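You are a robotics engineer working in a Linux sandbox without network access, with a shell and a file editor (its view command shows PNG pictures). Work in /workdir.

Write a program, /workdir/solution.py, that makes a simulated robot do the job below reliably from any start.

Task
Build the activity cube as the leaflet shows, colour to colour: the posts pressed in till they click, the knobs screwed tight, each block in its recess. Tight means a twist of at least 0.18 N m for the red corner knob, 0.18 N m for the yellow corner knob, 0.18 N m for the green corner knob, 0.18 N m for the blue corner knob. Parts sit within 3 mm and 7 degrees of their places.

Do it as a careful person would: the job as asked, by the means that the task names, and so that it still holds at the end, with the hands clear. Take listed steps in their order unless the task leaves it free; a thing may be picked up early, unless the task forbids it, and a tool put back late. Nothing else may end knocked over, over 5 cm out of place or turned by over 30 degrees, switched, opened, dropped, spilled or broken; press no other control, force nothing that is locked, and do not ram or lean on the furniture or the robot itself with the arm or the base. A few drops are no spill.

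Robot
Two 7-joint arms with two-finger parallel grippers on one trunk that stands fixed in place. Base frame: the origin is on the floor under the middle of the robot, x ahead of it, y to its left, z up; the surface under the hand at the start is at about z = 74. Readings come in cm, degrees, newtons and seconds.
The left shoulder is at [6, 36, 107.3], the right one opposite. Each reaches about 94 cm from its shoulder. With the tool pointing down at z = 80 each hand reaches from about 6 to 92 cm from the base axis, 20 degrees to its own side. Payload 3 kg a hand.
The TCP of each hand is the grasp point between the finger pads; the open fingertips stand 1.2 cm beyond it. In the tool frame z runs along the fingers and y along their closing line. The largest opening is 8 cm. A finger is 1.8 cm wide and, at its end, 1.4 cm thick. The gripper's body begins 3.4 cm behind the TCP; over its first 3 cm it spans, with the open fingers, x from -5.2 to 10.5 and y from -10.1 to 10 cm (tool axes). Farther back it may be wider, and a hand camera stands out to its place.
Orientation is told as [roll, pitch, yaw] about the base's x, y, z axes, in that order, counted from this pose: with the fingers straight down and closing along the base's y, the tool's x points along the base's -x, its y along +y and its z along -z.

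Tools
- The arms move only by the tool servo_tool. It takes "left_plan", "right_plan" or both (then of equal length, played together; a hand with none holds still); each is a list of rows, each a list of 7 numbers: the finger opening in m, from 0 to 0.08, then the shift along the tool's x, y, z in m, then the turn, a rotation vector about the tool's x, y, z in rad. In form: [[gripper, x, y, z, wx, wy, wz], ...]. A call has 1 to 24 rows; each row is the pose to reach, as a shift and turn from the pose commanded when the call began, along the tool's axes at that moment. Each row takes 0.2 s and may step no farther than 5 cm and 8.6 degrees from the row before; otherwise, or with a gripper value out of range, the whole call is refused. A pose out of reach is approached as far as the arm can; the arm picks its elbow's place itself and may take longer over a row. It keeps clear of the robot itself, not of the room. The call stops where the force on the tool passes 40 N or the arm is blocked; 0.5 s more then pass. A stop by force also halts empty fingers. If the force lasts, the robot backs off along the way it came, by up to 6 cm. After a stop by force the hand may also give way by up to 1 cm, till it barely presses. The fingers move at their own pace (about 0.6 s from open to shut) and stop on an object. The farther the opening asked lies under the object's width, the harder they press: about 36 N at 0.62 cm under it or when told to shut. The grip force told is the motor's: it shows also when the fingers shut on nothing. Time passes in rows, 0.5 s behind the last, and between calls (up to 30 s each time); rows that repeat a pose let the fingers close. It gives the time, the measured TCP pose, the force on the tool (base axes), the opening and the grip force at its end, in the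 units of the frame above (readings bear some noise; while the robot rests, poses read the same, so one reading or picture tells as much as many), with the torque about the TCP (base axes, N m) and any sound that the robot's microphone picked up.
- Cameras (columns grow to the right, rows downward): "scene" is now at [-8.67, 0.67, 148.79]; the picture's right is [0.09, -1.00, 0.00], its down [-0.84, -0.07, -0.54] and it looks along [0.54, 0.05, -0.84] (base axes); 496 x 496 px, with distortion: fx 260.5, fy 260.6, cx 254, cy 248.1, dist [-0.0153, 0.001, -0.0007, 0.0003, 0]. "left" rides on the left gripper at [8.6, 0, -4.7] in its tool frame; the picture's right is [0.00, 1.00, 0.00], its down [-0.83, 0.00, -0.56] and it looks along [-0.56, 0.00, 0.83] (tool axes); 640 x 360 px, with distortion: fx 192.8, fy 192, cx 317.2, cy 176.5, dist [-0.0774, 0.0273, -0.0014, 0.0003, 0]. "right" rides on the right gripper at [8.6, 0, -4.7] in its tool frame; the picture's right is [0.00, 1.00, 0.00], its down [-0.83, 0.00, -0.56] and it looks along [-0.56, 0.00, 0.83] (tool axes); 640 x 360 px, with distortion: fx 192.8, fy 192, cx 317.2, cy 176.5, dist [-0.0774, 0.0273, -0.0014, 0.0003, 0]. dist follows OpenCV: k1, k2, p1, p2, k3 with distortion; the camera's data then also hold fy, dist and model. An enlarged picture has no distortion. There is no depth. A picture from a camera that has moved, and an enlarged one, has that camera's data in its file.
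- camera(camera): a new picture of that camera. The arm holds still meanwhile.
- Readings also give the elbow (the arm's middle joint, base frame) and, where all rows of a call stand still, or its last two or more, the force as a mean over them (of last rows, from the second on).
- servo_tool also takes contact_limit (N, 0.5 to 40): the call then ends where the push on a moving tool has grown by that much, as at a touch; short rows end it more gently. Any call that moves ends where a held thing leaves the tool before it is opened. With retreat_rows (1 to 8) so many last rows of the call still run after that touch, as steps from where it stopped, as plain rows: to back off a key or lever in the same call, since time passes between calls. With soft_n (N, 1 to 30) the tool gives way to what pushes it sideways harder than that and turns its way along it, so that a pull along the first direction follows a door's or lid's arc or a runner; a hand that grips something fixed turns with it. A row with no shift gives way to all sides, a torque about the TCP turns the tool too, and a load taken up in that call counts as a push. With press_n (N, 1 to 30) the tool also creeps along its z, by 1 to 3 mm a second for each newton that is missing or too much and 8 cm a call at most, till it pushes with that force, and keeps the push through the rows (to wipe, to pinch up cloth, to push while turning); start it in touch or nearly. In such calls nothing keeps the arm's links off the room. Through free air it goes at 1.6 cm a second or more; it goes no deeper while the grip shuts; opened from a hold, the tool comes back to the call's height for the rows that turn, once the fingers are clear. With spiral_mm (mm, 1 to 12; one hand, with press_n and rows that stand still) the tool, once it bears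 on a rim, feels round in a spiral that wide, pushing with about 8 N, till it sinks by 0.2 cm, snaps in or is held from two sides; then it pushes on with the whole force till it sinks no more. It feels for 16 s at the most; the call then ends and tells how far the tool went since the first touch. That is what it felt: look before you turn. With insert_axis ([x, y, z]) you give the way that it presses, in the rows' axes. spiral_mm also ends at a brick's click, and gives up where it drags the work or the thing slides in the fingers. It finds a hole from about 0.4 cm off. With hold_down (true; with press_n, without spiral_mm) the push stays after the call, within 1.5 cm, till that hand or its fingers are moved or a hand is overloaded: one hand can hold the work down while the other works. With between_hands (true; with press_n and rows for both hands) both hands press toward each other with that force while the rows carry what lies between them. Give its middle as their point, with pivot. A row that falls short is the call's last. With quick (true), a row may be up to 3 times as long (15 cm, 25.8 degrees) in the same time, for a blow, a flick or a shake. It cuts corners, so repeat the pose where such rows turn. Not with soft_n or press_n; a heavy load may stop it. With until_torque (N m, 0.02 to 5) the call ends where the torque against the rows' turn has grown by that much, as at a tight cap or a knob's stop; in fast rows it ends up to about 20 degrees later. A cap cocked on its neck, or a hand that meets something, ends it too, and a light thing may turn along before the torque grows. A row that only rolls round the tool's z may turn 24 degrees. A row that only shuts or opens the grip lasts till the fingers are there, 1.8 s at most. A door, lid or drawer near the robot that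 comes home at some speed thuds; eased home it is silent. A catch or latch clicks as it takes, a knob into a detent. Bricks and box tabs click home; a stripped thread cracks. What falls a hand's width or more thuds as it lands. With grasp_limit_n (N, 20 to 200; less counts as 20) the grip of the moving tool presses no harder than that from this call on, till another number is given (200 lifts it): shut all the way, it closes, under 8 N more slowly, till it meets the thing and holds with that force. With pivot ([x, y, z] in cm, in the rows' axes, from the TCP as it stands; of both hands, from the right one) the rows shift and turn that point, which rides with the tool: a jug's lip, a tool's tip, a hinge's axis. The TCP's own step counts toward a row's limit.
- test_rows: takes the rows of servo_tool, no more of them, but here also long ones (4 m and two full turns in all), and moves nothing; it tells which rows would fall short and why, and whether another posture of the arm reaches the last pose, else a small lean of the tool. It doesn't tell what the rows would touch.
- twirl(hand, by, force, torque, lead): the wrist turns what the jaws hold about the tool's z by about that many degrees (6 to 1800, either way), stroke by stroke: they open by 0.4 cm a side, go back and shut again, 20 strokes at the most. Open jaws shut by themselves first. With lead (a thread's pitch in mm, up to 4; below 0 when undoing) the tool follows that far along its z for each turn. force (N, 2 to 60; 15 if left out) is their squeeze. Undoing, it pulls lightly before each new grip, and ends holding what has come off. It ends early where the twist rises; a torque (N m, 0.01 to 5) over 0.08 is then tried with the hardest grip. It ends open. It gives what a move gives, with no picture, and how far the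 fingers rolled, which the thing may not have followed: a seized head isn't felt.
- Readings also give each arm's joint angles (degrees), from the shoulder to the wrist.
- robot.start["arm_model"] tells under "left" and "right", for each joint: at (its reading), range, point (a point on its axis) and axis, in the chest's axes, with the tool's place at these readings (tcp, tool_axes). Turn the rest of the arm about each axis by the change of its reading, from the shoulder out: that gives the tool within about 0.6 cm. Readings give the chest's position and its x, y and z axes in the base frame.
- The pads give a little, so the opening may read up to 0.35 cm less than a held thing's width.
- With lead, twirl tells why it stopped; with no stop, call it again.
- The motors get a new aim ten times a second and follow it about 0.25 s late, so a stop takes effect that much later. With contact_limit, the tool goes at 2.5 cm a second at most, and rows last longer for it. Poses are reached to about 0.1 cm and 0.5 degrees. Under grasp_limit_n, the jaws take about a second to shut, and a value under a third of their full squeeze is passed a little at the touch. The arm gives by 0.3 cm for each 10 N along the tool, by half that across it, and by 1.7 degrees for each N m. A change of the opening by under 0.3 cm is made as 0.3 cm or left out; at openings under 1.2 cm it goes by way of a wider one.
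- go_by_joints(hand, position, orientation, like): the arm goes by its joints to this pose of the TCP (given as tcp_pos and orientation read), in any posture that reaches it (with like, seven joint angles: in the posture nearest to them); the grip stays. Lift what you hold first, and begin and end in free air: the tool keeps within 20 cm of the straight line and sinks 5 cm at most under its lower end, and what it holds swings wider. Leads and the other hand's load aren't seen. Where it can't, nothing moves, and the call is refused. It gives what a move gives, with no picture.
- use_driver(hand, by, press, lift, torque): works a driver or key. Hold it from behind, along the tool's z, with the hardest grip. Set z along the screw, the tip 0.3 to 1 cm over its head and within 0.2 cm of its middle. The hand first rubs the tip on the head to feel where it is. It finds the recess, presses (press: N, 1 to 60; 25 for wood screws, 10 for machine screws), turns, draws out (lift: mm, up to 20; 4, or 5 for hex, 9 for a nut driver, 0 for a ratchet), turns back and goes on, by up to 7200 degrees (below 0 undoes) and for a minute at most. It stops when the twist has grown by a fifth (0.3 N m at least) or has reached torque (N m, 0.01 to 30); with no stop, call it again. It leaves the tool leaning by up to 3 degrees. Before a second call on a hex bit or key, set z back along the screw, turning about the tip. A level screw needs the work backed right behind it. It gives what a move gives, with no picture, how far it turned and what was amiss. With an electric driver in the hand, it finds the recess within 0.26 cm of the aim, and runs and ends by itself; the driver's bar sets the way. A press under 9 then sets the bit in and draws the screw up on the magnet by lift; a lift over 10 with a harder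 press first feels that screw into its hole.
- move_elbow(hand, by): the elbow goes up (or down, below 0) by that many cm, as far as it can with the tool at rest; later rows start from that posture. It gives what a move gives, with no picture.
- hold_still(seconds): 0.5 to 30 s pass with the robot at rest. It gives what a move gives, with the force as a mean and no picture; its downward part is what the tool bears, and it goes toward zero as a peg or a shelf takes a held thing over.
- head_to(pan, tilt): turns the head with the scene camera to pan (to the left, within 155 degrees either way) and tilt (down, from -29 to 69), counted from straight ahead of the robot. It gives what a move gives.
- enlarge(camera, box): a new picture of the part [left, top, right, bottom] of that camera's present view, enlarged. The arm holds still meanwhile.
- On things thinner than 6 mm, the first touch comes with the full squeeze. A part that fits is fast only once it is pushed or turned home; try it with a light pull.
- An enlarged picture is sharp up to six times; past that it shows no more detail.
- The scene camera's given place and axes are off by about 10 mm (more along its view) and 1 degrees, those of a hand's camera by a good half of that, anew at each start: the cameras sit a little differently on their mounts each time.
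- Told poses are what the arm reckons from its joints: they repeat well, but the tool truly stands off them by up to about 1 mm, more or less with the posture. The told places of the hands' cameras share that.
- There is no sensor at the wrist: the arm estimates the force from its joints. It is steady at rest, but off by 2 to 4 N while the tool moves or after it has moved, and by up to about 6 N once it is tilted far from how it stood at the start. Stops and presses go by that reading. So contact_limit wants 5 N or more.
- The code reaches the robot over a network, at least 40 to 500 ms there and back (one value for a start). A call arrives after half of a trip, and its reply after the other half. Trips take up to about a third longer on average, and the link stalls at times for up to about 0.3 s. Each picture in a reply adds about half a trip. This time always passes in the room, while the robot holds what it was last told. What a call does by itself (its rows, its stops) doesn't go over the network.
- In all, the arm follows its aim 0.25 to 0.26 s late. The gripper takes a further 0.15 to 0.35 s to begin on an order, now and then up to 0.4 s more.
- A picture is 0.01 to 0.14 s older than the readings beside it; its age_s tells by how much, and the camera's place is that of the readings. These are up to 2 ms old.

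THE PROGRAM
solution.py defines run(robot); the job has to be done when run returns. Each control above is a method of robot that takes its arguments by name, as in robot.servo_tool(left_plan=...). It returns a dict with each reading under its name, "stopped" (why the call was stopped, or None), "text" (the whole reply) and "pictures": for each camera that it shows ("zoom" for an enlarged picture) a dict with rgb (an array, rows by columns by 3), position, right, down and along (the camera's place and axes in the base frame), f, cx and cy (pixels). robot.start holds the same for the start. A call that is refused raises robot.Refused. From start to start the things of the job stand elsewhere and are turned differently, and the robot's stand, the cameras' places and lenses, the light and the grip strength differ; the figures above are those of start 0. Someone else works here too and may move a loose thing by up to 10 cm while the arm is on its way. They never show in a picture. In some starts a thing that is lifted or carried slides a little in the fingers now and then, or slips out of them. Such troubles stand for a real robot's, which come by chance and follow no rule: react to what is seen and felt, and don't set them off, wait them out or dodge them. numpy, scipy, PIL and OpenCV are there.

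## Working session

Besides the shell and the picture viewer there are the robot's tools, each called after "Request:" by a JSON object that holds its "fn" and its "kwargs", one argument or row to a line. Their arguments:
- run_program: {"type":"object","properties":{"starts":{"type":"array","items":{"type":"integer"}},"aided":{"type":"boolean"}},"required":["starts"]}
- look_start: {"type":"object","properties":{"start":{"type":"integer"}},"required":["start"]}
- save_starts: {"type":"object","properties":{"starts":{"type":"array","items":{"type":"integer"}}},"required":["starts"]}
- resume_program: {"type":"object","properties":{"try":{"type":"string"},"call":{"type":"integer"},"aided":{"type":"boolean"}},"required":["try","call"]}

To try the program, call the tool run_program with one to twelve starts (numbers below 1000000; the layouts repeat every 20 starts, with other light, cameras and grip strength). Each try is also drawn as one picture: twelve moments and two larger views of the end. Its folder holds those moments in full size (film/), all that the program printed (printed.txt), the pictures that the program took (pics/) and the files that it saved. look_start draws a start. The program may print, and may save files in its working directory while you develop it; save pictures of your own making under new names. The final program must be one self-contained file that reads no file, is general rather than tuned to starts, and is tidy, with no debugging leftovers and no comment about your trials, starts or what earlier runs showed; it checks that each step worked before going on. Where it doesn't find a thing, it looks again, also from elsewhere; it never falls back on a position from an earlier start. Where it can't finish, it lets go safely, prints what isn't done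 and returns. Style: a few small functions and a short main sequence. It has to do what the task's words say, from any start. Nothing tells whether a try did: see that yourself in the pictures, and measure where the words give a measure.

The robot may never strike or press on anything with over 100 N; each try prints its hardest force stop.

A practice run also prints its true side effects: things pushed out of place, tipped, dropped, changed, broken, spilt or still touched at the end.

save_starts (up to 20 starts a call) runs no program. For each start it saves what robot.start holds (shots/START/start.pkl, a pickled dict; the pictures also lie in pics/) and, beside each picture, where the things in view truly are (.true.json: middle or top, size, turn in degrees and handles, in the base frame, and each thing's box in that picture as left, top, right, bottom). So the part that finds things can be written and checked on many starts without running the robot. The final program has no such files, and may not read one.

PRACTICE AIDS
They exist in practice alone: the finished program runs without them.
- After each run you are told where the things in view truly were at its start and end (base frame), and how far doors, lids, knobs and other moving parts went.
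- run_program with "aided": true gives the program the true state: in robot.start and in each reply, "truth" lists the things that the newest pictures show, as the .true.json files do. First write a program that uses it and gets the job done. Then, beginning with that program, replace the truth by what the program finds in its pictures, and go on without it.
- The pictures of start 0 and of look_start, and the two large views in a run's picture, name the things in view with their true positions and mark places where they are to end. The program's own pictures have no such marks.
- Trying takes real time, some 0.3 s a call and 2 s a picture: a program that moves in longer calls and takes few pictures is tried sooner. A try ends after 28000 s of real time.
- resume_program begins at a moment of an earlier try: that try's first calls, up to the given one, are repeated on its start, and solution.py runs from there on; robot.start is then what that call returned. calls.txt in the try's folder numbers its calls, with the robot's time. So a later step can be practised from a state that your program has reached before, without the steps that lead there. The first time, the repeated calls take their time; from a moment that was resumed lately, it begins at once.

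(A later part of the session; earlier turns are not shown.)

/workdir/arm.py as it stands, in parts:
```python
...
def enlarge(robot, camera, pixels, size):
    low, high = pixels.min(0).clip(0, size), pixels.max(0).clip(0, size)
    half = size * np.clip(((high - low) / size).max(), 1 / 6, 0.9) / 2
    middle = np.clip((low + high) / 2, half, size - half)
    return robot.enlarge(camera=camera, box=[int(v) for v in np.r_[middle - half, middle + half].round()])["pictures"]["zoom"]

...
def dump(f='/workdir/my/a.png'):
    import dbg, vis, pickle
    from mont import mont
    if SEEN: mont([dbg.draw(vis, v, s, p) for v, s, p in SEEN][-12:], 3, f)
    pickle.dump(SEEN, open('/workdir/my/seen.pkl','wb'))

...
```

View /workdir/my/a.png

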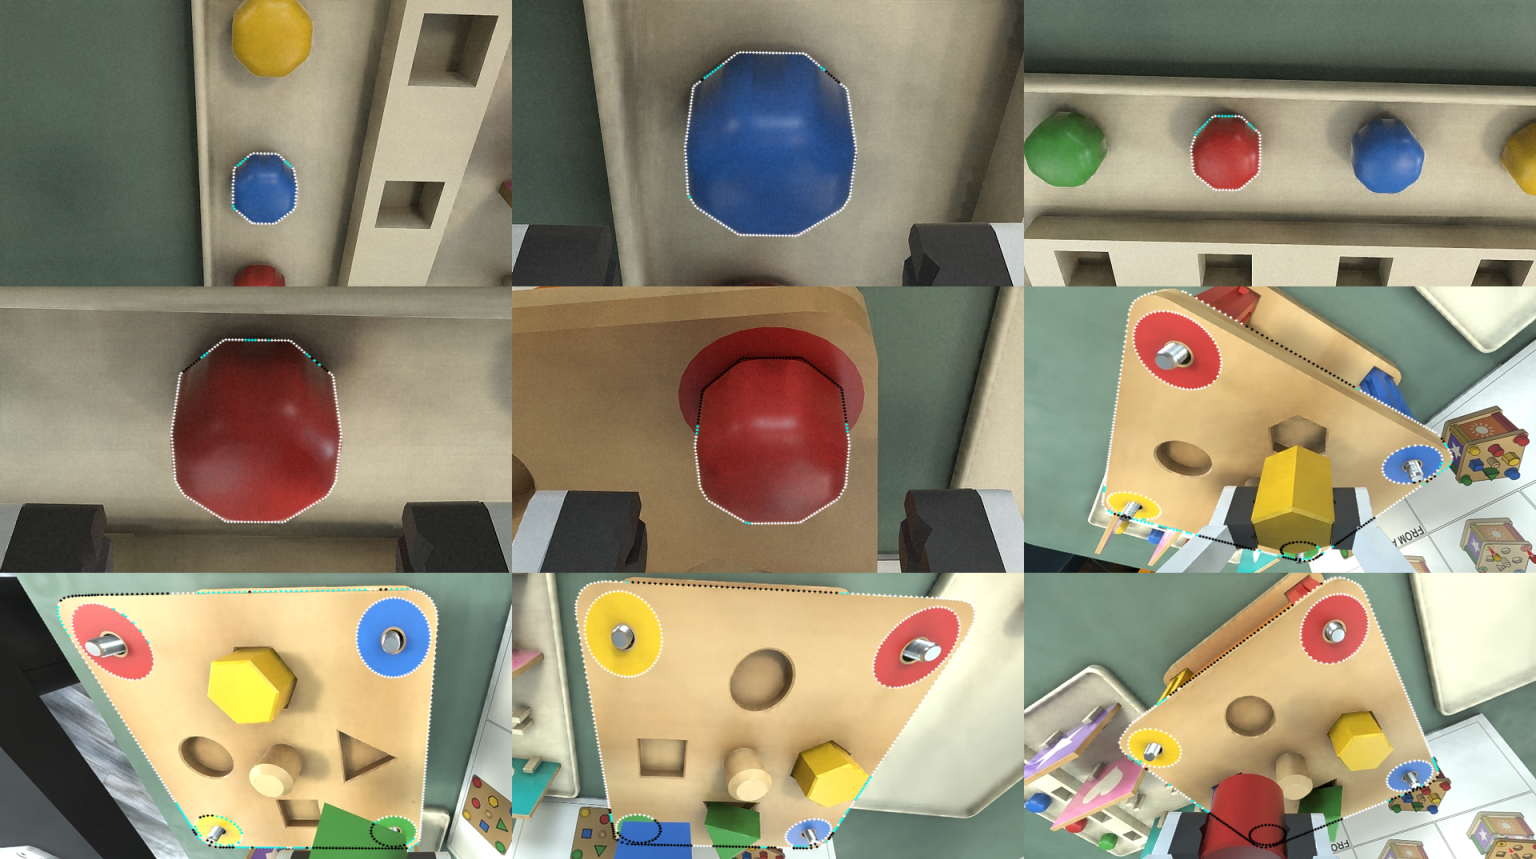

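```bash
cd /workdir
cat > cube.py <<'E'
"""Builds the activity cube: posts, panels, lid, knobs and blocks, in the leaflet's order.

Every part is a few coloured convex bodies. It is found roughly by the head camera, then exactly by laying its
outline on the pictures of the hand that takes it. Lengths are in cm, angles in degrees, poses are 4 x 4.
"""
import cv2
import numpy as np
from numpy.linalg import inv, norm
from scipy.ndimage import gaussian_filter1d
from scipy.optimize import least_squares
from scipy.spatial import ConvexHull
from scipy.spatial.transform import Rotation


class Setback(Exception):
    """A step did not work; it may be tried again."""


def require(condition, trouble):
    if not condition:
        raise Setback(trouble)


# ---------------------------------------------------------------- poses

def frame(x=0.0, y=0.0, z=0.0, yaw=0.0, pitch=0.0, roll=0.0):
    pose = np.eye(4)
    pose[:3, :3] = Rotation.from_euler("xyz", [roll, pitch, yaw], degrees=True).as_matrix()
    pose[:3, 3] = x, y, z
    return pose


def tool(*place, **named):
    """A tool pose; without turns the fingers point down and close along y."""
    return frame(*place, **named) @ np.diag([-1.0, 1.0, -1.0, 1.0])


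def nudge(step):
    """The pose of a shift and a rotation vector."""
    pose = frame(*step[:3])
    pose[:3, :3] = Rotation.from_rotvec(step[3:6], degrees=True).as_matrix()
    return pose


def step_of(pose):
    return np.r_[pose[:3, 3], Rotation.from_matrix(pose[:3, :3]).as_rotvec(degrees=True)]


def carry(pose, points):
    return np.asarray(points, float) @ pose[:3, :3].T + pose[:3, 3]


def yaw_of(pose):
    return np.degrees(np.arctan2(-pose[0, 1], pose[1, 1]))


def wrap(angle, period=360.0):
    return (angle + period / 2) % period - period / 2


# ---------------------------------------------------------------- shapes: lists of (colour, convex body)

TABLE, TRAY = 74.0, 74.4
CORNERS = {"blue": (1, 1), "green": (1, -1), "yellow": (-1, -1), "red": (-1, 1)}
HUES = {"red": (357, 16), "orange": (24, 11), "wood": (36, 12), "yellow": (51, 10), "green": (124, 22),
        "teal": (180, 15), "blue": (217, 15), "purple": (260, 17), "pink": (322, 17)}


def ring(sides, radius, z, turn=0.0, at=(0.0, 0.0)):
    angle = np.radians(turn + np.arange(sides) * 360 / sides)
    return np.c_[at[0] + radius * np.cos(angle), at[1] + radius * np.sin(angle), np.full(sides, z)]


def prism(sides, levels, turn=0.0):
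    return np.vstack([ring(sides, radius, z, turn) for z, radius in levels])


def box(xs, ys, zs):
    return np.array([[x, y, z] for x in xs for y in ys for z in zs], float)


def plate(height, spacing, radius):
    """The base or the lid: a wooden slab with a coloured disc near each corner."""
    slab = np.vstack([ring(16, 1.2, z, at=7.6 * np.array(s)) for s in CORNERS.values() for z in (0, height)])
    return [(c, ring(32, radius, height, at=spacing * np.array(s))) for c, s in CORNERS.items()] + [("wood", slab)]


def moved(shape, pose):
    return [(colour, carry(pose, body)) for colour, body in shape]


def bodies(shape, pose):
    return [carry(pose, body) for _, body in shape]


def flat(body):
    return np.linalg.matrix_rank(body - body[0], 1e-6) < 3


def blocked(eye, points, body):
    """Which points lie in or behind the convex body, seen from the eye."""
    if flat(body):
        return np.zeros(len(points), bool)
    planes = ConvexHull(body).equations
    start = planes[:, :3] @ eye + planes[:, 3] + 0.03
    rate = (points - eye) @ planes[:, :3].T
    cut = -start / np.where(np.abs(rate) < 1e-9, 1e-9, rate)
    return np.where(rate < 0, cut, 0).max(1) < np.where(rate >= 0, cut, 1).min(1).clip(None, 1)


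# ---------------------------------------------------------------- seeing

def camera_pose(picture):
    pose = frame(*picture["position"])
    axes = np.array([picture["right"], picture["down"], picture["along"]]).T
    pose[:3, :3] = Rotation.from_matrix(axes).as_matrix()
    return pose


class View:
    """An enlarged picture, with its camera's pose corrected by `fix`."""

    def __init__(self, picture, fix):
        self.rgb = picture["rgb"].astype(np.float32)
        self.told = camera_pose(picture)
        self.pose = self.told @ fix
        self.f, self.centre = picture["f"], np.array([picture["cx"], picture["cy"]]) - 0.5
        self.hsv = cv2.cvtColor(cv2.GaussianBlur(self.rgb, (0, 0), 0.8) / 255, cv2.COLOR_RGB2HSV)
        self.tints = {}

    def project(self, points, pose=None):
        local = carry(inv(self.pose if pose is None else pose), points)
        depth = np.maximum(local[..., 2], 0.5)
        return self.centre + self.f * local[..., :2] / depth[..., None], depth

    def ground(self, pixels, z):
        rays = np.c_[(pixels - self.centre) / self.f, np.ones(len(pixels))] @ self.pose[:3, :3].T
        return self.pose[:3, 3] + rays * ((z - self.pose[2, 3]) / np.minimum(rays[:, 2:], -1e-3))

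    def tint(self, colour):
        """How much each pixel is of this colour, 0 to 1."""
        if colour not in self.tints:
            hue, spread = HUES[colour]
            near = np.exp(-0.5 * (wrap(self.hsv[..., 0] - hue) / spread) ** 4)
            self.tints[colour] = (near * self.hsv[..., 1] * np.clip(self.hsv[..., 2] * 8, 0, 1)).astype(np.float32)
        return self.tints[colour]

    def shows(self, pixels, margin=2):
        return np.all((pixels > margin) & (pixels < np.array(self.rgb.shape[1::-1]) - 1 - margin), axis=-1)


def zoom_on(robot, camera, lens, local, margin):
    """An enlarged picture of these points (in the camera's axes), with a margin round them."""
    rays = np.vstack([(local[:, :2] + d) / np.maximum(local[:, 2:], 2) for d in (-margin, margin)]).clip(-1.8, 1.8)
    square = (rays ** 2).sum(1, keepdims=True).clip(0, 2)
    bent = rays * (1 + lens["dist"][0] * square + lens["dist"][1] * square ** 2)
    size = np.array(lens["rgb"].shape[1::-1])
    pixels = (bent * lens["f"] + [lens["cx"], lens["cy"]]).clip(0, size)
    half = size * np.clip((np.ptp(pixels, axis=0) / size).max(), 1 / 6, 0.9) / 2
    middle = np.clip((pixels.min(0) + pixels.max(0)) / 2, half, size - half)
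    window = np.r_[middle - half, middle + half].round().astype(int).tolist()
    return robot.enlarge(camera=camera, box=window)["pictures"]["zoom"]


def sample(image, pixels):
    pixels = pixels.astype(np.float32)
    return cv2.remap(image, pixels[..., 0], pixels[..., 1], cv2.INTER_LINEAR, borderMode=cv2.BORDER_REPLICATE)


def hull_of(view, points):
    pixels = view.project(points)[0]
    return pixels, cv2.convexHull(pixels.astype(np.float32), returnPoints=False)[:, 0]


def covered(polygon, pixels):
    edges = np.roll(polygon, -1, 0) - polygon
    to = pixels[:, None] - polygon
    return np.all(edges[:, 0] * to[..., 1] - edges[:, 1] * to[..., 0] > 0, axis=1)


def facing(view, shape, pose):
    """The shape without the painted faces that its own colourless bodies hide from this view."""
    eye = carry(inv(pose), view.pose[:3, 3])
    solids = [body for colour, body in shape if colour is None]
    return [(colour, body) for colour, body in shape
            if not (flat(body) and any(blocked(eye, body.mean(0)[None], solid)[0] for solid in solids))]


def outline(view, shape, pose, hidden):
    """For each body: its colour, points on its visible outline, their outward directions and their pixels."""
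    shape = facing(view, shape, pose)
    placed = bodies(shape, pose)
    hulls = [hull_of(view, body) for body in placed]
    for k, (colour, body) in enumerate(shape):
        if colour is None:
            continue
        pixels, order = hulls[k]
        points, normals = [], []
        for a, b in zip(order, np.roll(order, -1)):
            edge = pixels[b] - pixels[a]
            length = norm(edge) + 1e-9
            count = int(np.clip(length / 4, 1, 60))
            points.append(body[a] + (np.arange(count)[:, None] + 0.5) / count * (body[b] - body[a]))
            normals.append(np.tile([edge[1] / length, -edge[0] / length], (count, 1)))
        points, normals = np.vstack(points), np.vstack(normals)
        at, depth = view.project(carry(pose, points))
        keep = view.shows(at, 5) & (depth > 2)
        for other, (corners, around) in enumerate(hulls):
            if other != k and shape[other][0] == colour:
                keep &= ~covered(corners[around], at + 3 * normals)
        for other in [b for b, (tone, _) in zip(placed, shape) if tone != colour] + list(hidden):
            if keep.any():
                keep[keep] = ~blocked(view.pose[:3, 3], carry(pose, points[keep]), other)
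        if keep.any():
            yield colour, points[keep], normals[keep], at[keep]


def trace(view, shape, pose, reach, hidden=()):
    """Where the picture shows the outline, within `reach` cm: rows of model point, normal, pixel, found."""
    marks = [np.zeros((0, 8))]
    for colour, points, normals, at in outline(view, shape, pose, hidden):
        span = int(np.clip(reach * view.f / view.project(carry(pose, points))[1].mean(), 3, 80))
        steps = np.arange(-span - 4, span + 5)
        tint = sample(view.tint(colour), at[:, None] + steps[:, None] * normals[:, None])
        drop = -gaussian_filter1d(tint, 1.0, axis=1, order=1)[:, 4:-4]
        best = (drop * np.exp(-0.5 * (steps[4:-4] / span) ** 2)).argmax(1)
        rows = np.arange(len(best))
        inner, outer = tint[rows, best + 1], tint[rows, best + 7]
        found = (inner - outer > 0.12) & (outer < 0.65 * inner)
        at = at + (best - span)[:, None] * normals
        for _ in range(3):
            strip = sample(view.rgb, at[:, None] + np.arange(-3, 4.1, 0.5)[:, None] * normals[:, None])
            inside, outside = strip[:, :2].mean(1), strip[:, -3:].mean(1) + 1
            own = inside - outside * ((inside * outside).sum(1) / (outside ** 2).sum(1))[:, None]
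            share = np.einsum("nkc,nc->nk", strip[:, 1:12], own) / ((own ** 2).sum(1)[:, None] + 1)
            at = at + (0.5 * np.clip(share, 0, 1).sum(1) - 2.75)[:, None] * normals
        marks.append(np.c_[points, normals, at, found])
    return np.vstack(marks)


def misfit(view, marks, pose, camera=None):
    """How far each mark lies off the model's outline, in cm."""
    pixels, depth = view.project(carry(pose, marks[:, :3]), camera)
    return ((pixels - marks[:, 5:7]) * marks[:, 3:5]).sum(1) * depth / view.f


def adjust(errors, slack, scale):
    """Robust least squares; `slack` is how far each unknown may be expected to go, 0 for not at all."""
    slack = np.asarray(slack, float)
    free = slack > 0

    def spread(x):
        full = np.zeros(len(slack))
        full[free] = x * slack[free]
        return full

    def cost(x):
        e = errors(spread(x)) / scale
        return np.r_[np.sign(e) * np.sqrt(np.log1p(e * e) * min(1, 60 / len(e))), x]

    return spread(least_squares(cost, np.zeros(free.sum()), max_nfev=30).x)


STANDING = (1, 1, 0, 0, 0, 20)


def fit(view, shape, guess, slack=STANDING, hidden=(), reach=0.6):
    """The pose that lays the shape's outline on the picture, and the share of the outline that agrees."""
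    pose = guess
    for span in (reach, reach / 2, 0.15, 0.1):
        marks = trace(view, shape, pose, span, hidden)
        good = marks[marks[:, 7] > 0]
        if len(good) < 12:
            return guess, 0.0
        so_far = step_of(inv(guess) @ pose)
        pose = guess @ nudge(adjust(lambda step: misfit(view, good, guess @ nudge(step)), slack, span / 4))
    close = 0.03 + view.project(pose[:3, 3])[1] / view.f
    return pose, float((np.abs(misfit(view, good, pose)) < close).sum() / len(marks))


def search(view, shape, guess, radius, turn):
    """Rough poses within `radius` and `turn` of the guess, with their scores, by correlation in a top view."""
    points = np.vstack(bodies([b for b in shape if b[0]], guess))
    extent = norm(points[:, :2] - guess[:2, 3], axis=1).max()
    cell, z = (0.2 if extent * radius < 50 else 0.4), points[:, 2].mean()
    count = int(turn / min(15, 50 / extent))
    poses = [frame(*guess[:3, 3], yaw) @ frame(*-guess[:3, 3]) @ guess for yaw in np.linspace(-turn, turn, 2 * count + 1)]
    shadows = [[(colour, view.ground(view.project(carry(pose, body))[0], z)[:, :2] - guess[:2, 3])
                for colour, body in facing(view, shape, pose) if colour] for pose in poses]
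    half = int(min(25, max(np.abs(corners).max() for shadow in shadows for _, corners in shadow)) / cell) + 6
    span = int(radius / cell)
    line = np.arange(-half - span, half + span + 1) * cell
    grid = np.stack([*np.meshgrid(line + guess[0, 3], line + guess[1, 3]), np.full((len(line),) * 2, z)], -1)
    pixels = view.project(grid)[0]
    tops = {c: np.float32(np.minimum(sample(view.tint(c), pixels), 0.6) * view.shows(pixels)) for c, _ in shape if c}
    scores = np.zeros((len(poses), 2 * span + 1, 2 * span + 1), np.float32)
    for score, shadow in zip(scores, shadows):
        for colour in dict(shadow):
            mask = np.zeros((2 * half + 1,) * 2, np.uint8)
            for tone, corners in shadow:
                if tone == colour:
                    cv2.fillConvexPoly(mask, cv2.convexHull(np.int32((corners / cell + half) * 8)), 1, shift=3)
            rim = cv2.dilate(mask, np.ones((3, 3)), iterations=round(0.8 / cell)) - mask
            template = np.float32(mask / max(1, mask.sum()) - rim / max(1, rim.sum()))
            score += cv2.matchTemplate(tops[colour], template, cv2.TM_CCORR) / len(tops)
    best = scores.max(0)
    for _ in range(3):
        row, column = np.unravel_index(best.argmax(), best.shape)
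        yield frame((column - span) * cell, (row - span) * cell) @ poses[scores[:, row, column].argmax()], best[row, column]
        cv2.circle(best, (int(column), int(row)), int(2 / cell), -1.0, -1)


def seek(view, shape, guess, radius, turn, slack=STANDING, hidden=()):
    """Search, then fit: the pose and the share of its outline that agrees."""
    return fit(view, shape, next(search(view, shape, guess, radius, turn))[0], slack, hidden)


# ---------------------------------------------------------------- the robot

class Head:
    """The scene camera, which overlooks the table."""

    def __init__(self, robot):
        self.robot, self.fix = robot, np.eye(4)
        robot.head_to(pan=0, tilt=50)
        self.lens = robot.camera(camera="scene")["pictures"]["scene"]
        self.told = camera_pose(self.lens)

    def look(self, points, margin):
        return View(zoom_on(self.robot, "scene", self.lens, carry(inv(self.told), points), margin), self.fix)

    def agree(self, seen, true):
        """Corrects the camera's pose by one thing whose pose is known better."""
        self.fix = inv(self.told) @ true @ inv(seen) @ self.told @ self.fix

    def survey(self, shape, period, z):
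        """Likely poses of the shape anywhere on the table, the likeliest first."""
        found = []
        for side in (-1, 1):
            view = self.look(box((26, 84), (0, 52 * side), (TABLE, TABLE + 10)), 4)
            for x, y, _ in box((41, 69), (13 * side, 39 * side), (0,)):
                found += [(score, pose, view) for pose, score in search(view, shape, frame(x, y, z), 15, period / 2)]
        ranked = []
        for _, rough, view in sorted(found, key=lambda f: -f[0])[:6]:
            rough, score = next(search(view, shape, rough, 2, min(15, period / 2)))
            pose, share = fit(view, shape, rough)
            if score > 0.08 and all(norm(pose[:2, 3] - other[:2, 3]) > 2 for _, other in ranked):
                ranked.append((score * share, pose))
        return [pose for _, pose in sorted(ranked, key=lambda r: -r[0])]


class Arm:
    """One arm with its gripper and camera."""

    def __init__(self, robot, side):
        self.robot, self.side, self.reply = robot, side, robot.start
        self.sign = 1 if side == "left" else -1
        self.easy_yaw = -50 * self.sign
        self.opening, self.holding, self.parked = 8.0, None, False
        self.lens = robot.start["pictures"][side]
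        self.mount, self.fix = inv(self.pose) @ camera_pose(self.lens), np.eye(4)

    @property
    def pose(self):
        return tool(*self.reply[self.side + "_tcp_pos"], *self.reply[self.side + "_orientation"][::-1])

    @property
    def width(self):
        return self.reply[self.side + "_width"]

    def call(self, name, **arguments):
        self.reply, self.parked = getattr(self.robot, name)(**arguments), False
        stopped = self.reply["stopped"] or ""
        if self.holding and ("left the tool" in stopped or self.width < self.holding - 0.45):
            self.holding = None
            raise Setback("it slipped out of the fingers")
        return stopped

    def play(self, steps, **options):
        rows = [[self.opening / 100, *(s[:3] / 100), *np.radians(s[3:])] for s in steps]
        return self.call("servo_tool", **{self.side + "_plan": np.array(rows).tolist()}, **options)

    def go(self, target, stride=4.0, rest=2, **options):
        """Straight to the pose. Only a move with a contact limit may end early; then it tells so."""
        for _ in range(6):
            step = step_of(inv(self.pose) @ target)
            count = int(max(1, np.ceil(norm(step[:3]) / stride), np.ceil(norm(step[3:]) / 8)))
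            stopped = self.play([step * min(1, (k + 1) / count) for k in range(count + rest)][:24], **options)
            require(not stopped or "contact_limit" in options, "the arm was stopped on its way: " + stopped)
            if stopped or count + rest <= 24:
                return bool(stopped)

    def settle(self, target, tip):
        """Goes to the pose and corrects till the point `tip` of the tool is there."""
        self.go(target)
        for _ in range(3):
            off = carry(target, tip) - carry(self.pose, tip)
            if norm(off[:2]) < 0.04:
                return
            self.go(frame(*0.8 * off) @ self.pose)
        require(norm(off) < 0.3, "the place is out of reach")

    def lower(self, by, stride, limit):
        """Down till it touches something; tells whether it did."""
        return self.go(frame(z=-by) @ self.pose, stride, rest=1, contact_limit=limit)

    def rise(self, height):
        if self.pose[2, 3] < height - 0.5:
            self.go(frame(z=height - self.pose[2, 3]) @ self.pose, rest=0)

    def travel(self, target, height):
        """Up to the height, across, and down to the pose, turning the wrist the way it has room."""
        self.rise(height)
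        if abs(wrap(yaw_of(self.pose) - self.easy_yaw) - wrap(yaw_of(target) - self.easy_yaw)) > 170:
            self.go(tool(*self.pose[:3, 3], self.easy_yaw), rest=0)
        if target[2, 3] < height - 0.5:
            self.go(frame(z=height - target[2, 3]) @ target, rest=0)
        self.go(target)

    def park(self):
        if not self.parked:
            self.travel(tool(42, 45 * self.sign, 105), 100)
        self.parked = True

    def grip(self, opening, **options):
        self.opening, self.holding = opening, None
        return self.play([np.zeros(6)] * 4, **options)

    def fingers(self):
        """Room round both fingers, where no outline can be trusted."""
        inner = self.width / 2 - 0.1
        return [carry(self.pose, box((-1.05, 1.05), (s * inner, s * (inner + 1.8)), (-4, 1.35))) for s in (-1, 1)]

    def look(self, shape, pose, margin=1.0):
        local = carry(inv(self.pose @ self.mount @ self.fix), np.vstack(bodies(shape, pose)))
        return View(zoom_on(self.robot, self.side, self.lens, local, margin), self.fix)

    def calibrate(self, shape, pose):
        """Finds how the camera really sits on the hand from views of a thing that lies still; returns its pose."""
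        seen = []
        for x, y, height, yaw in ((-3, 0, 27, 0), (-1, 9, 17, 0), (-1, -8, 17, 0), (-1, 0, 17, 70), (-7, 0, 17, 0),
                                  (1, 2, 17, -90), (-8, 2, 25, -90), (0, 0, 22, -170), (0, 0, 22, -45)):
            self.go(tool(pose[0, 3] + x, pose[1, 3] + y * self.sign, TABLE + height, yaw * self.sign), rest=3)
            view = self.look(shape, pose, 1.5 if seen else 4)
            there, share = seek(view, shape, pose, 5, 10, (1, 1, 1, 2, 2, 5))
            require(share > 0.4, "the base is not where it was seen")
            pose = pose if seen else frame(*there[:2, 3], TABLE, yaw_of(there))
            marks = trace(view, shape, there, 0.12)
            seen.append((view, marks[marks[:, 7] > 0][::2]))

        def errors(step):
            return np.concatenate([misfit(v, m, pose @ nudge(step[6:]), v.told @ nudge(step[:6])) for v, m in seen])

        step = adjust(errors, (3, 3, 3, 6, 6, 6, 3, 3, 0, 0, 0, 10), 0.05)
        require(np.percentile(np.abs(errors(step)), 85) < 0.1, "the views of the base disagree")
        self.fix = nudge(step[:6])
        return pose @ nudge(step[6:])


# ---------------------------------------------------------------- the parts

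class Part:
    """shape, grasp: in its own frame, foot at z = 0. seat: in the cube's frame. period: turn that changes nothing."""
    stand_off = (0, 0, 9)       # from the grasp to the first look at it
    last_look = 3.0             # height over the grasp of the last look
    pick_yaw = place_yaw = 0    # of the hand, where nothing is in its way
    play = 0.12                 # it is in if it ends no higher over its seat than this

    def fasten(self, arm):
        pass

    def added_to(self, model, seat):
        """The cube's model with this part in it."""
        return model + moved(self.shape, seat)


class Post(Part):
    period, width, entry, last_look, play = 90, 2.2, 1.2, 5.0, 0.35
    grasp = tool(z=9.1)

    def __init__(self, colour):
        self.name, self.seat = colour + " post", frame(*6.8 * np.array(CORNERS[colour]), 0.8)
        ribs = [box((.45 * i, 1.1 * i), (.45 * j, 1.1 * j), (0, 9.7)) for i, j in CORNERS.values()]
        core, foot = box((-.6, .6), (-.6, .6), (0, 9.7)), box((-1.1, 1.1), (-1.1, 1.1), (0, 1.2))
        self.shape = [(colour, body) for body in ribs + [core, foot]] + [(None, prism(8, [(9.7, .5), (12.1, .5)]))]

    def fasten(self, arm):
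        for push in (12, 17, 22, 26, 30, 30):
            if "snap" in arm.reply["text"]:
                return
            arm.play([np.zeros(6)] * 5, press_n=push)
        require("snap" in arm.reply["text"], "it did not click")


class Panel(Part):
    period, width, entry, stand_off, pick_yaw, place_yaw = 180, 0.6, 8.5, (0, -7, 8), 90, 45
    grasp = tool(z=7.5, yaw=90)

    def __init__(self, colour, x, y):
        self.name, self.seat = colour + " panel", frame(6.8 * x, 6.8 * y, 2.0, 90 * y)
        board = box((-.28, .28), (-6.1, 6.1), (0, 8.4))
        faces = [(colour, box((x,), (-6.07, 6.07), (0.03, 8.37))) for x in (-.28, .28)]
        rims = [("wood", board[side]) for side in (board[:, 2] > 0, board[:, 1] > 0, board[:, 1] < 0)]
        self.shape = faces + rims + [(None, board)]

    def added_to(self, model, seat):
        return model + moved(self.shape[-1:], seat)


class Lid(Part):
    name, period, width, entry = "lid", 360, 2.35, 2.4
    grasp, seat = tool(z=3.1), frame(z=10.5)
    shape = plate(1.42, 6.8, 1.745) + [(None, prism(12, [(1.4, 1.2), (4, 1.2)]))]

    def added_to(self, model, seat):
        return moved(self.shape, seat)


class Knob(Part):
    period, width, entry, pick_yaw, play = 45, 2.6, 1.0, 90, 0.92
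    grasp = tool(z=1.5)

    def __init__(self, colour):
        self.name, self.seat = colour + " knob", frame(*6.8 * np.array(CORNERS[colour]), 11.92)
        self.shape = [(colour, prism(8, [(0, 1.14), (.22, 1.357), (1.55, 1.357), (1.84, 1.18), (2, .7)], 22.5))]

    def fasten(self, arm):
        arm.holding = None
        for _ in range(4):
            stopped = arm.call("twirl", hand=arm.side, by=1800, lead=1.25, torque=0.3)
            if stopped:
                break
        require("twist" in stopped, "it did not get tight")


class Block(Part):
    entry, play = 0.8, 0.2

    def __init__(self, colour, sides, radius, x, y):
        self.name, self.seat, self.period = colour + " block", frame(5 * x, 5 * y, 11.12), 360 / sides
        turn, inner = 45 * (sides == 4), radius * np.cos(np.pi / sides)
        bevel = radius * (1 - 0.1 / inner)
        self.shape = [(colour, prism(sides, [(0, bevel), (.1, radius), (2.9, radius), (3, bevel)], turn))]
        if sides == 3:
            self.width, self.grasp = radius + inner, tool((radius - inner) / 2, 0, 2.6, 90)
        else:
            self.width, self.grasp = 2 * inner, tool(z=2.6)
        self.pick_yaw, self.place_yaw = -90, -90 * abs(y)


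BASE = plate(2.0, 3.94, 1.11)
PARTS = ([Post(colour) for colour in CORNERS]
         + [Panel("pink", 0, 1), Panel("teal", 1, 0), Panel("purple", 0, -1), Panel("orange", -1, 0), Lid()]
         + [Knob(colour) for colour in CORNERS]
         + [Block("yellow", 6, 1.668, 0, 1), Block("green", 3, 2.086, 1, 0),
            Block("blue", 4, 1.904, 0, -1), Block("red", 32, 1.47, -1, 0)])

# ---------------------------------------------------------------- the work

CLEAR = 90.0                    # over the top of everything but the leaflet
REACH = 77.5                    # from a shoulder, with the fingers down and some room to spare
HAND = np.vstack([box((-3.2, 3.2), np.linspace(-10, 10, 5), (-3.4,)), box((-5.2, 7, 10.5), (-4, 4), (-3.4,))])


class Bench:
    """The robot, and what it knows of the cube: its pose and what it looks like so far."""

    def __init__(self, robot):
        self.left, self.right = self.arms = Arm(robot, "left"), Arm(robot, "right")
        self.head = Head(robot)
        self.model, self.cube = BASE, None

    def survey(self, shape, period, z):
        for arm in self.arms:
            arm.park()
        return self.head.survey(shape, period, z)

    def find_cube(self):
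        found = self.survey(self.model, 360, TABLE)
        require(found, "the cube is not to be seen")
        self.cube = found[0]

    def track(self, arm, hidden=()):
        """Measures the cube with this hand's camera; tells whether it was there."""
        view, hidden = arm.look(self.model, self.cube), arm.fingers() + list(hidden)
        guess = frame(*self.cube[:2, 3], TABLE, yaw_of(self.cube))
        pose, share = fit(view, self.model, guess, (1, 1, 0.05, 0, 0, 5), hidden)
        if share < 0.6:
            pose, share = max((pose, share), seek(view, self.model, guess, 3, 10, hidden=hidden), key=lambda f: f[1])
        if share > 0.45:
            self.cube = pose
        return share > 0.45

    def calibrate(self, arm):
        self.find_cube()
        seen, self.cube = self.cube, arm.calibrate(BASE, self.cube)
        self.head.agree(seen, self.cube)

    def overreach(self):
        """How far the cube has to come nearer for both hands to reach all its corners."""
        posts = carry(self.cube, box((-6.8, 6.8), (-6.8, 6.8), (0,)))
        return (posts[:, 0] - 6 - np.sqrt(REACH ** 2 - (posts[:, 1] + 36) ** 2)).max()

    def draw_near(self):
        """Slides the bare base toward the robot, with two fingers behind its far edge."""
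        arm = self.left
        for _ in range(4):
            arm.opening = 8.0
            arm.travel(tool(*self.cube[:2, 3], CLEAR), CLEAR)
            require(self.track(arm), "the base is not where it was seen")
            if self.overreach() < 0.5:
                return
            behind = frame(*self.cube[:3, 3], wrap(yaw_of(self.cube), 90)) @ tool(10.5, 0, 1.8)
            arm.travel(frame(z=3) @ behind, CLEAR - 5)
            require(not arm.lower(3, 0.5, 10), "something is in the way behind the base")
            pull = self.overreach() + 0.3
            arm.go(frame(-pull - 0.8) @ arm.pose, 0.4, contact_limit=20)
            arm.go(frame(1) @ arm.pose)
            self.cube = frame(-pull) @ self.cube
        raise Setback("the base stays out of reach")

    def turned(self, part, pose, yaw, avoid_cube, choice=0):
        """The same place of the part, turned so that the hand has about this yaw and room beside the cube."""
        def cost(option):
            hand = option @ part.grasp
            gaps = np.abs(carry(inv(self.cube) @ hand, HAND)[:, :2]).max(1) - 8.8
            return abs(wrap(yaw_of(hand) - yaw)) + 100 * avoid_cube * max(0, 1 - gaps.min())

        options = sorted((pose @ frame(yaw=a) for a in np.arange(0, 360, part.period)), key=cost)
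        return options[choice % len(options)]


def inspect(bench, arm, part, guess):
    """Looks at a likely place from above; the part's pose, or None."""
    arm.opening = part.width + 1.6
    guess = bench.turned(part, guess, part.pick_yaw, False)
    arm.travel(guess @ part.grasp @ frame(*np.multiply(part.stand_off, (1, -1, -1))), CLEAR + 2)
    view = arm.look(part.shape, guess, 3)
    pose, share = seek(view, part.shape, guess, 3, min(part.period / 2, 60), hidden=arm.fingers())
    return pose if share > 0.45 else None


def pick(bench, part):
    """Takes the part; returns the arm and the part's pose in its hand."""
    for guess in bench.survey(part.shape, part.period, TRAY)[:3]:
        arm = bench.left if guess[1, 3] > bench.cube[1, 3] else bench.right
        pose = inspect(bench, arm, part, guess)
        if pose is not None:
            break
        arm.park()
    else:
        raise Setback("it is not to be seen")
    pose = bench.turned(part, pose, part.pick_yaw, isinstance(part, (Knob, Block)))
    arm.go(frame(z=arm.pose[2, 3] - (pose @ part.grasp)[2, 3]) @ pose @ part.grasp, rest=0)
    arm.go(frame(z=part.last_look) @ pose @ part.grasp)
    pose, share = fit(arm.look(part.shape, pose), part.shape, pose, hidden=arm.fingers())
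    require(share > 0.35, "it is no longer where it was")
    arm.settle(frame(z=2.5) @ pose @ part.grasp, (0, 0, 0))
    arm.lower(2.5, 0.5, 10)
    held = inv(arm.pose) @ pose
    require(abs(arm.pose[2, 3] - (pose @ part.grasp)[2, 3]) < 0.3, "the fingers met something beside it")
    arm.grip(0)
    require(abs(arm.width - part.width) < 0.3, "the fingers did not close on it")
    arm.holding = part.width
    arm.go(frame(z=3) @ arm.pose, 0.5, rest=0)
    return arm, held


def in_hand(arm, part, held):
    """The part's pose in the hand, as the hand's camera shows it now."""
    view = arm.look(part.shape, arm.pose @ held)
    hand = view.told @ inv(arm.mount)
    pose, share = fit(view, moved(part.shape, held), hand, (.3, .1, .4, .3, 2, 2), arm.fingers(), 0.5)
    require(share > 0.4, "it cannot be made out in the hand")
    return inv(hand) @ pose @ held


def place(bench, arm, part, held):
    """Sets the held part into its seat; returns the seat in the cube's frame."""
    height = CLEAR + part.grasp[2, 3]
    seat = inv(bench.cube) @ bench.turned(part, bench.cube @ part.seat, part.place_yaw, False)
    aside = frame(*seat[:2, 3] * 0.6 * isinstance(part, Panel), part.entry + 2.5)
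    for attempt in range(4):
        arm.travel(bench.cube @ aside @ seat @ inv(held), height if attempt == 0 else 0)
        if not isinstance(part, Lid) and not bench.track(arm, bodies(part.shape, arm.pose @ held)):
            bench.find_cube()
            arm.travel(bench.cube @ aside @ seat @ inv(held), height)
            continue
        held = in_hand(arm, part, held)
        if isinstance(part, Panel):
            arm.go(bench.cube @ seat @ frame(z=part.entry + 2.5) @ inv(held), rest=0)
        arm.settle(bench.cube @ seat @ frame(z=part.entry + 0.4) @ inv(held), held[:3, 3])

        def gap():
            return (inv(bench.cube @ seat) @ arm.pose @ held)[2, 3]

        if not arm.lower(min(gap() + 0.25, 2.0), 0.1, 8) and gap() > 0:
            arm.lower(gap() + 0.25, 0.35, 10)
        if gap() > part.play:
            arm.play([np.zeros(6)] * 4, press_n=8, spiral_mm=3)
        if gap() < part.play:
            return seat, held
        arm.go(frame(z=part.entry + 2.5 - gap()) @ arm.pose, 1.0)
    raise Setback("it does not go into its place")


def check(bench, arm, part, seat):
    """Looks whether the part sits where it belongs."""
    arm.rise(arm.pose[2, 3] + 5)
    if isinstance(part, Panel):
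        arm.go(frame(*(bench.cube[:2, 3] - arm.pose[:2, 3]), 3) @ arm.pose)
    else:
        arm.go(frame(z=1) @ arm.pose)
    bench.model, before = part.added_to(bench.model, seat), bench.model
    bench.track(arm)
    there = bench.cube @ seat
    view = arm.look(part.shape, there)
    hidden = arm.fingers() + ([] if isinstance(part, Lid) else bodies(before, bench.cube))
    pose, share = seek(view, part.shape, there, 0.4, 22 * isinstance(part, Knob), (.1, .1, .5, 2, 2, 10), hidden)
    return step_of(inv(there) @ pose), share


def install(bench, part):
    if isinstance(part, Lid):
        bench.right.park()
        bench.left.travel(bench.cube @ part.seat @ frame(z=5) @ part.grasp, CLEAR + 2)
        require(bench.track(bench.left), "the cube is not where it was")
    arm, held = pick(bench, part)
    seat, held = place(bench, arm, part, held)
    part.fasten(arm)
    arm.grip(part.width + 1.4)
    check(bench, arm, part, seat)


def persist(bench, action, *arguments):
    """Does the step, and does it anew after a setback."""
    for attempts_left in (3, 2, 1, 0):
        try:
            return action(*arguments)
        except Setback as trouble:
            print("setback:", trouble)
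            if not attempts_left or any(arm.holding for arm in bench.arms):
                raise
            for arm in bench.arms:
                if not arm.parked:
                    arm.grip(min(8.0, arm.width + 1.4))


def run(robot):
    bench = Bench(robot)
    todo = list(PARTS)
    try:
        persist(bench, bench.calibrate, bench.right)
        persist(bench, bench.calibrate, bench.left)
        persist(bench, bench.draw_near)
        while todo:
            persist(bench, install, bench, todo[0])
            todo.pop(0)
    except (Setback, robot.Refused) as trouble:
        print(f"Stopped, as {trouble}. Not done:", ", ".join(part.name for part in todo))
    for arm in bench.arms:
        arm.park()
E
cat > dev.py <<'E'
"""logging wrapper"""
import sys,pickle,time,os,cv2,numpy as np
sys.path.insert(0,'/workdir')
import cube as C
np.set_printoptions(suppress=True,precision=2,linewidth=200)
LOG=[];SEEN=[];T=[0]
def log(*a): LOG.append('%4d '%T[0]+' '.join(str(x) for x in a))
def wrap(owner,name,after):
    f=getattr(owner,name)
    def g(*a,**k):
        r=f(*a,**k); after(r,sys._getframe(1),*a,**k); return r
    setattr(owner,name,g)
_call=C.Arm.call
def call(self,name,**k):
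    try: return _call(self,name,**k)
    finally:
        r=self.reply; T[0]=r['time_s']
        extra=[l for l in r['text'].split('\n') if not l.startswith(('time_s','left','right','chest','head','stop'))]
        opt={a:b for a,b in k.items() if 'plan' not in a and a!='hand'}
        st=(r['stopped'] or '').replace('the force on the tool changed by as much as was asked','TOUCH').replace('; the commanded pose is now the measured one','')
        if 'TOUCH' in st: st=st[:st.index('TOUCH')+5]
        line=(self.side[0],name[:5],opt or '',r[self.side+'_tcp_pos'],r[self.side+'_orientation'],'F',r[self.side+'_contact_force'],'w',self.width,st[:200],extra or '')
        log('!' if (st and 'TOUCH' not in st) or extra else ('.' if opt else ' '),*line)
C.Arm.call=call
def after_fit(r,fr,view,shape,guess,slack=None,hidden=(),reach=None):
    who=fr.f_code.co_name
    if who=='seek': who=fr.f_back.f_code.co_name
    if who in('calibrate',): return
    log('  fit',who,len(SEEN),C.step_of(r[0])[[0,1,2,5]] if who!='in_hand' else '','d',C.step_of(C.inv(guess)@r[0]),round(r[1],2))
    SEEN.append(dict(who=who,view=pack(view),shape=shape,guess=guess,pose=r[0],hidden=list(hidden),slack=slack,share=r[1],part=PART[0]))
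PACK={}
def pack(v):
    if not hasattr(v,'packed'): v.packed=dict(png=cv2.imencode('.jpg',v.rgb.astype(np.uint8),[cv2.IMWRITE_JPEG_QUALITY,97,cv2.IMWRITE_JPEG_SAMPLING_FACTOR,cv2.IMWRITE_JPEG_SAMPLING_FACTOR_444])[1],told=v.told,pose=v.pose,f=v.f,centre=v.centre)
    return v.packed
def unpack(d,M=C):
    p=d['told']; return M.View(dict(rgb=cv2.imdecode(d['png'],1),position=p[:3,3],right=p[:3,0],down=p[:3,1],along=p[:3,2],f=d['f'],cx=d['centre'][0]+.5,cy=d['centre'][1]+.5),C.inv(p)@d['pose'])
PART=['']
def hook():
    wrap(C,'fit',after_fit)
    wrap(C,'check',lambda r,fr,b,a,p,s: log('=  check',p.name,r))
    wrap(C.Arm,'calibrate',lambda r,fr,s,*a: log('=  calib',s.side,C.step_of(s.fix),C.step_of(r)))
    wrap(C,'place',lambda r,fr,b,a,p,h: log('=  placed',p.name,C.step_of(C.inv(b.cube@r[0])@a.pose@r[1]),'held',C.step_of(r[1]@C.inv(h))))
    f=C.install
    def install(b,p): PART[0]=p.name; log('= ',p.name); return f(b,p)
    C.install=install
    C.print=lambda *a: (log('!!',*a),print('%d'%T[0],PART[0],*a))
def run(robot,main=None):
    hook(); t=time.process_time()
    try: (main or C.run)(robot)
    finally:
        print('cpu',round(time.process_time()-t))
        open('log.txt','w').write('\n'.join(LOG)+'\n'); pickle.dump(SEEN,open('seen.pkl','wb'))
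E
cat > solution.py <<'E'
import sys; sys.path.insert(0,'/workdir')
from dev import run
E
python -c "import cube"
```

```text
(no output)
```

Request:
{"fn": "run_program", "kwargs": {
  "starts": [9]
}}

```text
start 9: the program ran to its end; ended at 399 s after 234 calls; force stops 0; side effects: none; picture: runs/017_start9/film.png
truly, at the start (base frame, cm): cube base middle [65.7, 5.2, 75.0], turned -90.0 degrees; orange sun panel middle [68.1, -17.8, 78.6], turned -90.0 degrees; purple star panel middle [55.7, -17.8, 78.6], turned -90.0 degrees; teal raindrop panel middle [74.3, -17.8, 78.6], turned -90.0 degrees; pink heart panel middle [61.9, -17.8, 78.6], turned -90.0 degrees; cube lid middle [68.3, 31.1, 76.4], turned -89.0 degrees; red round block middle [54.4, 28.1, 75.9], turned -89.0 degrees; blue square block middle [54.3, 39.7, 75.9], turned -89.0 degrees; green triangle block middle [54.1, 34.3, 75.9], turned -59.0 degrees; yellow hexagon block middle [54.5, 22.3, 75.9], turned -89.0 degrees; red corner post middle [61.9, -28.3, 80.4], turned -90.0 degrees; red corner knob middle [68.1, -34.1, 75.4], turned -135.0 degrees; yellow corner post middle [74.3, -28.3, 80.4], turned -90.0 degrees; yellow corner knob middle [55.7, -34.1, 75.4], turned -135.0 degrees; green corner post middle [55.7, -28.3, 80.4], turned -90.0 degrees; green corner knob middle [74.3, -34.1, 75.4], turned -135.0 degrees
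truly, at the end (base frame, cm): cube base middle [60.0, 5.4, 75.0], turned -88.0 degrees; orange sun panel middle [68.1, -17.8, 78.6], turned -90.0 degrees; purple star panel middle [55.7, -17.7, 78.6], turned -90.0 degrees; teal raindrop panel middle [74.3, -17.9, 78.6], turned -90.0 degrees; pink heart panel middle [61.9, -17.8, 78.6], turned -90.0 degrees; cube lid middle [68.3, 31.1, 76.4], turned -89.0 degrees; red round block middle [54.4, 28.1, 75.9], turned -89.0 degrees; blue square block middle [54.3, 39.7, 75.9], turned -89.0 degrees; green triangle block middle [54.1, 34.3, 75.9], turned -59.0 degrees; yellow hexagon block middle [54.5, 22.3, 75.9], turned -89.0 degrees; red corner post middle [53.0, 12.0, 80.9], turned -87.0 degrees; red corner knob middle [68.0, -34.1, 75.4], turned -135.0 degrees; yellow corner post middle [53.5, -1.6, 80.9], turned -87.0 degrees; yellow corner knob middle [55.6, -34.0, 75.4], turned -135.0 degrees; green corner post middle [67.1, -1.1, 80.9], turned -87.0 degrees; green corner knob middle [74.2, -34.2, 75.4], turned -135.0 degrees
319 pink panel setback: it is no longer where it was
356 pink panel setback: it is not to be seen
385 pink panel setback: it is not to be seen
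393 pink panel setback: it is no longer where it was
393 pink panel Stopped, as it is no longer where it was. Not done: pink panel, teal panel, purple panel, orange panel, lid, blue knob, green knob, yellow knob, red knob, yellow block, green block, blue block, red block
cpu 20
```

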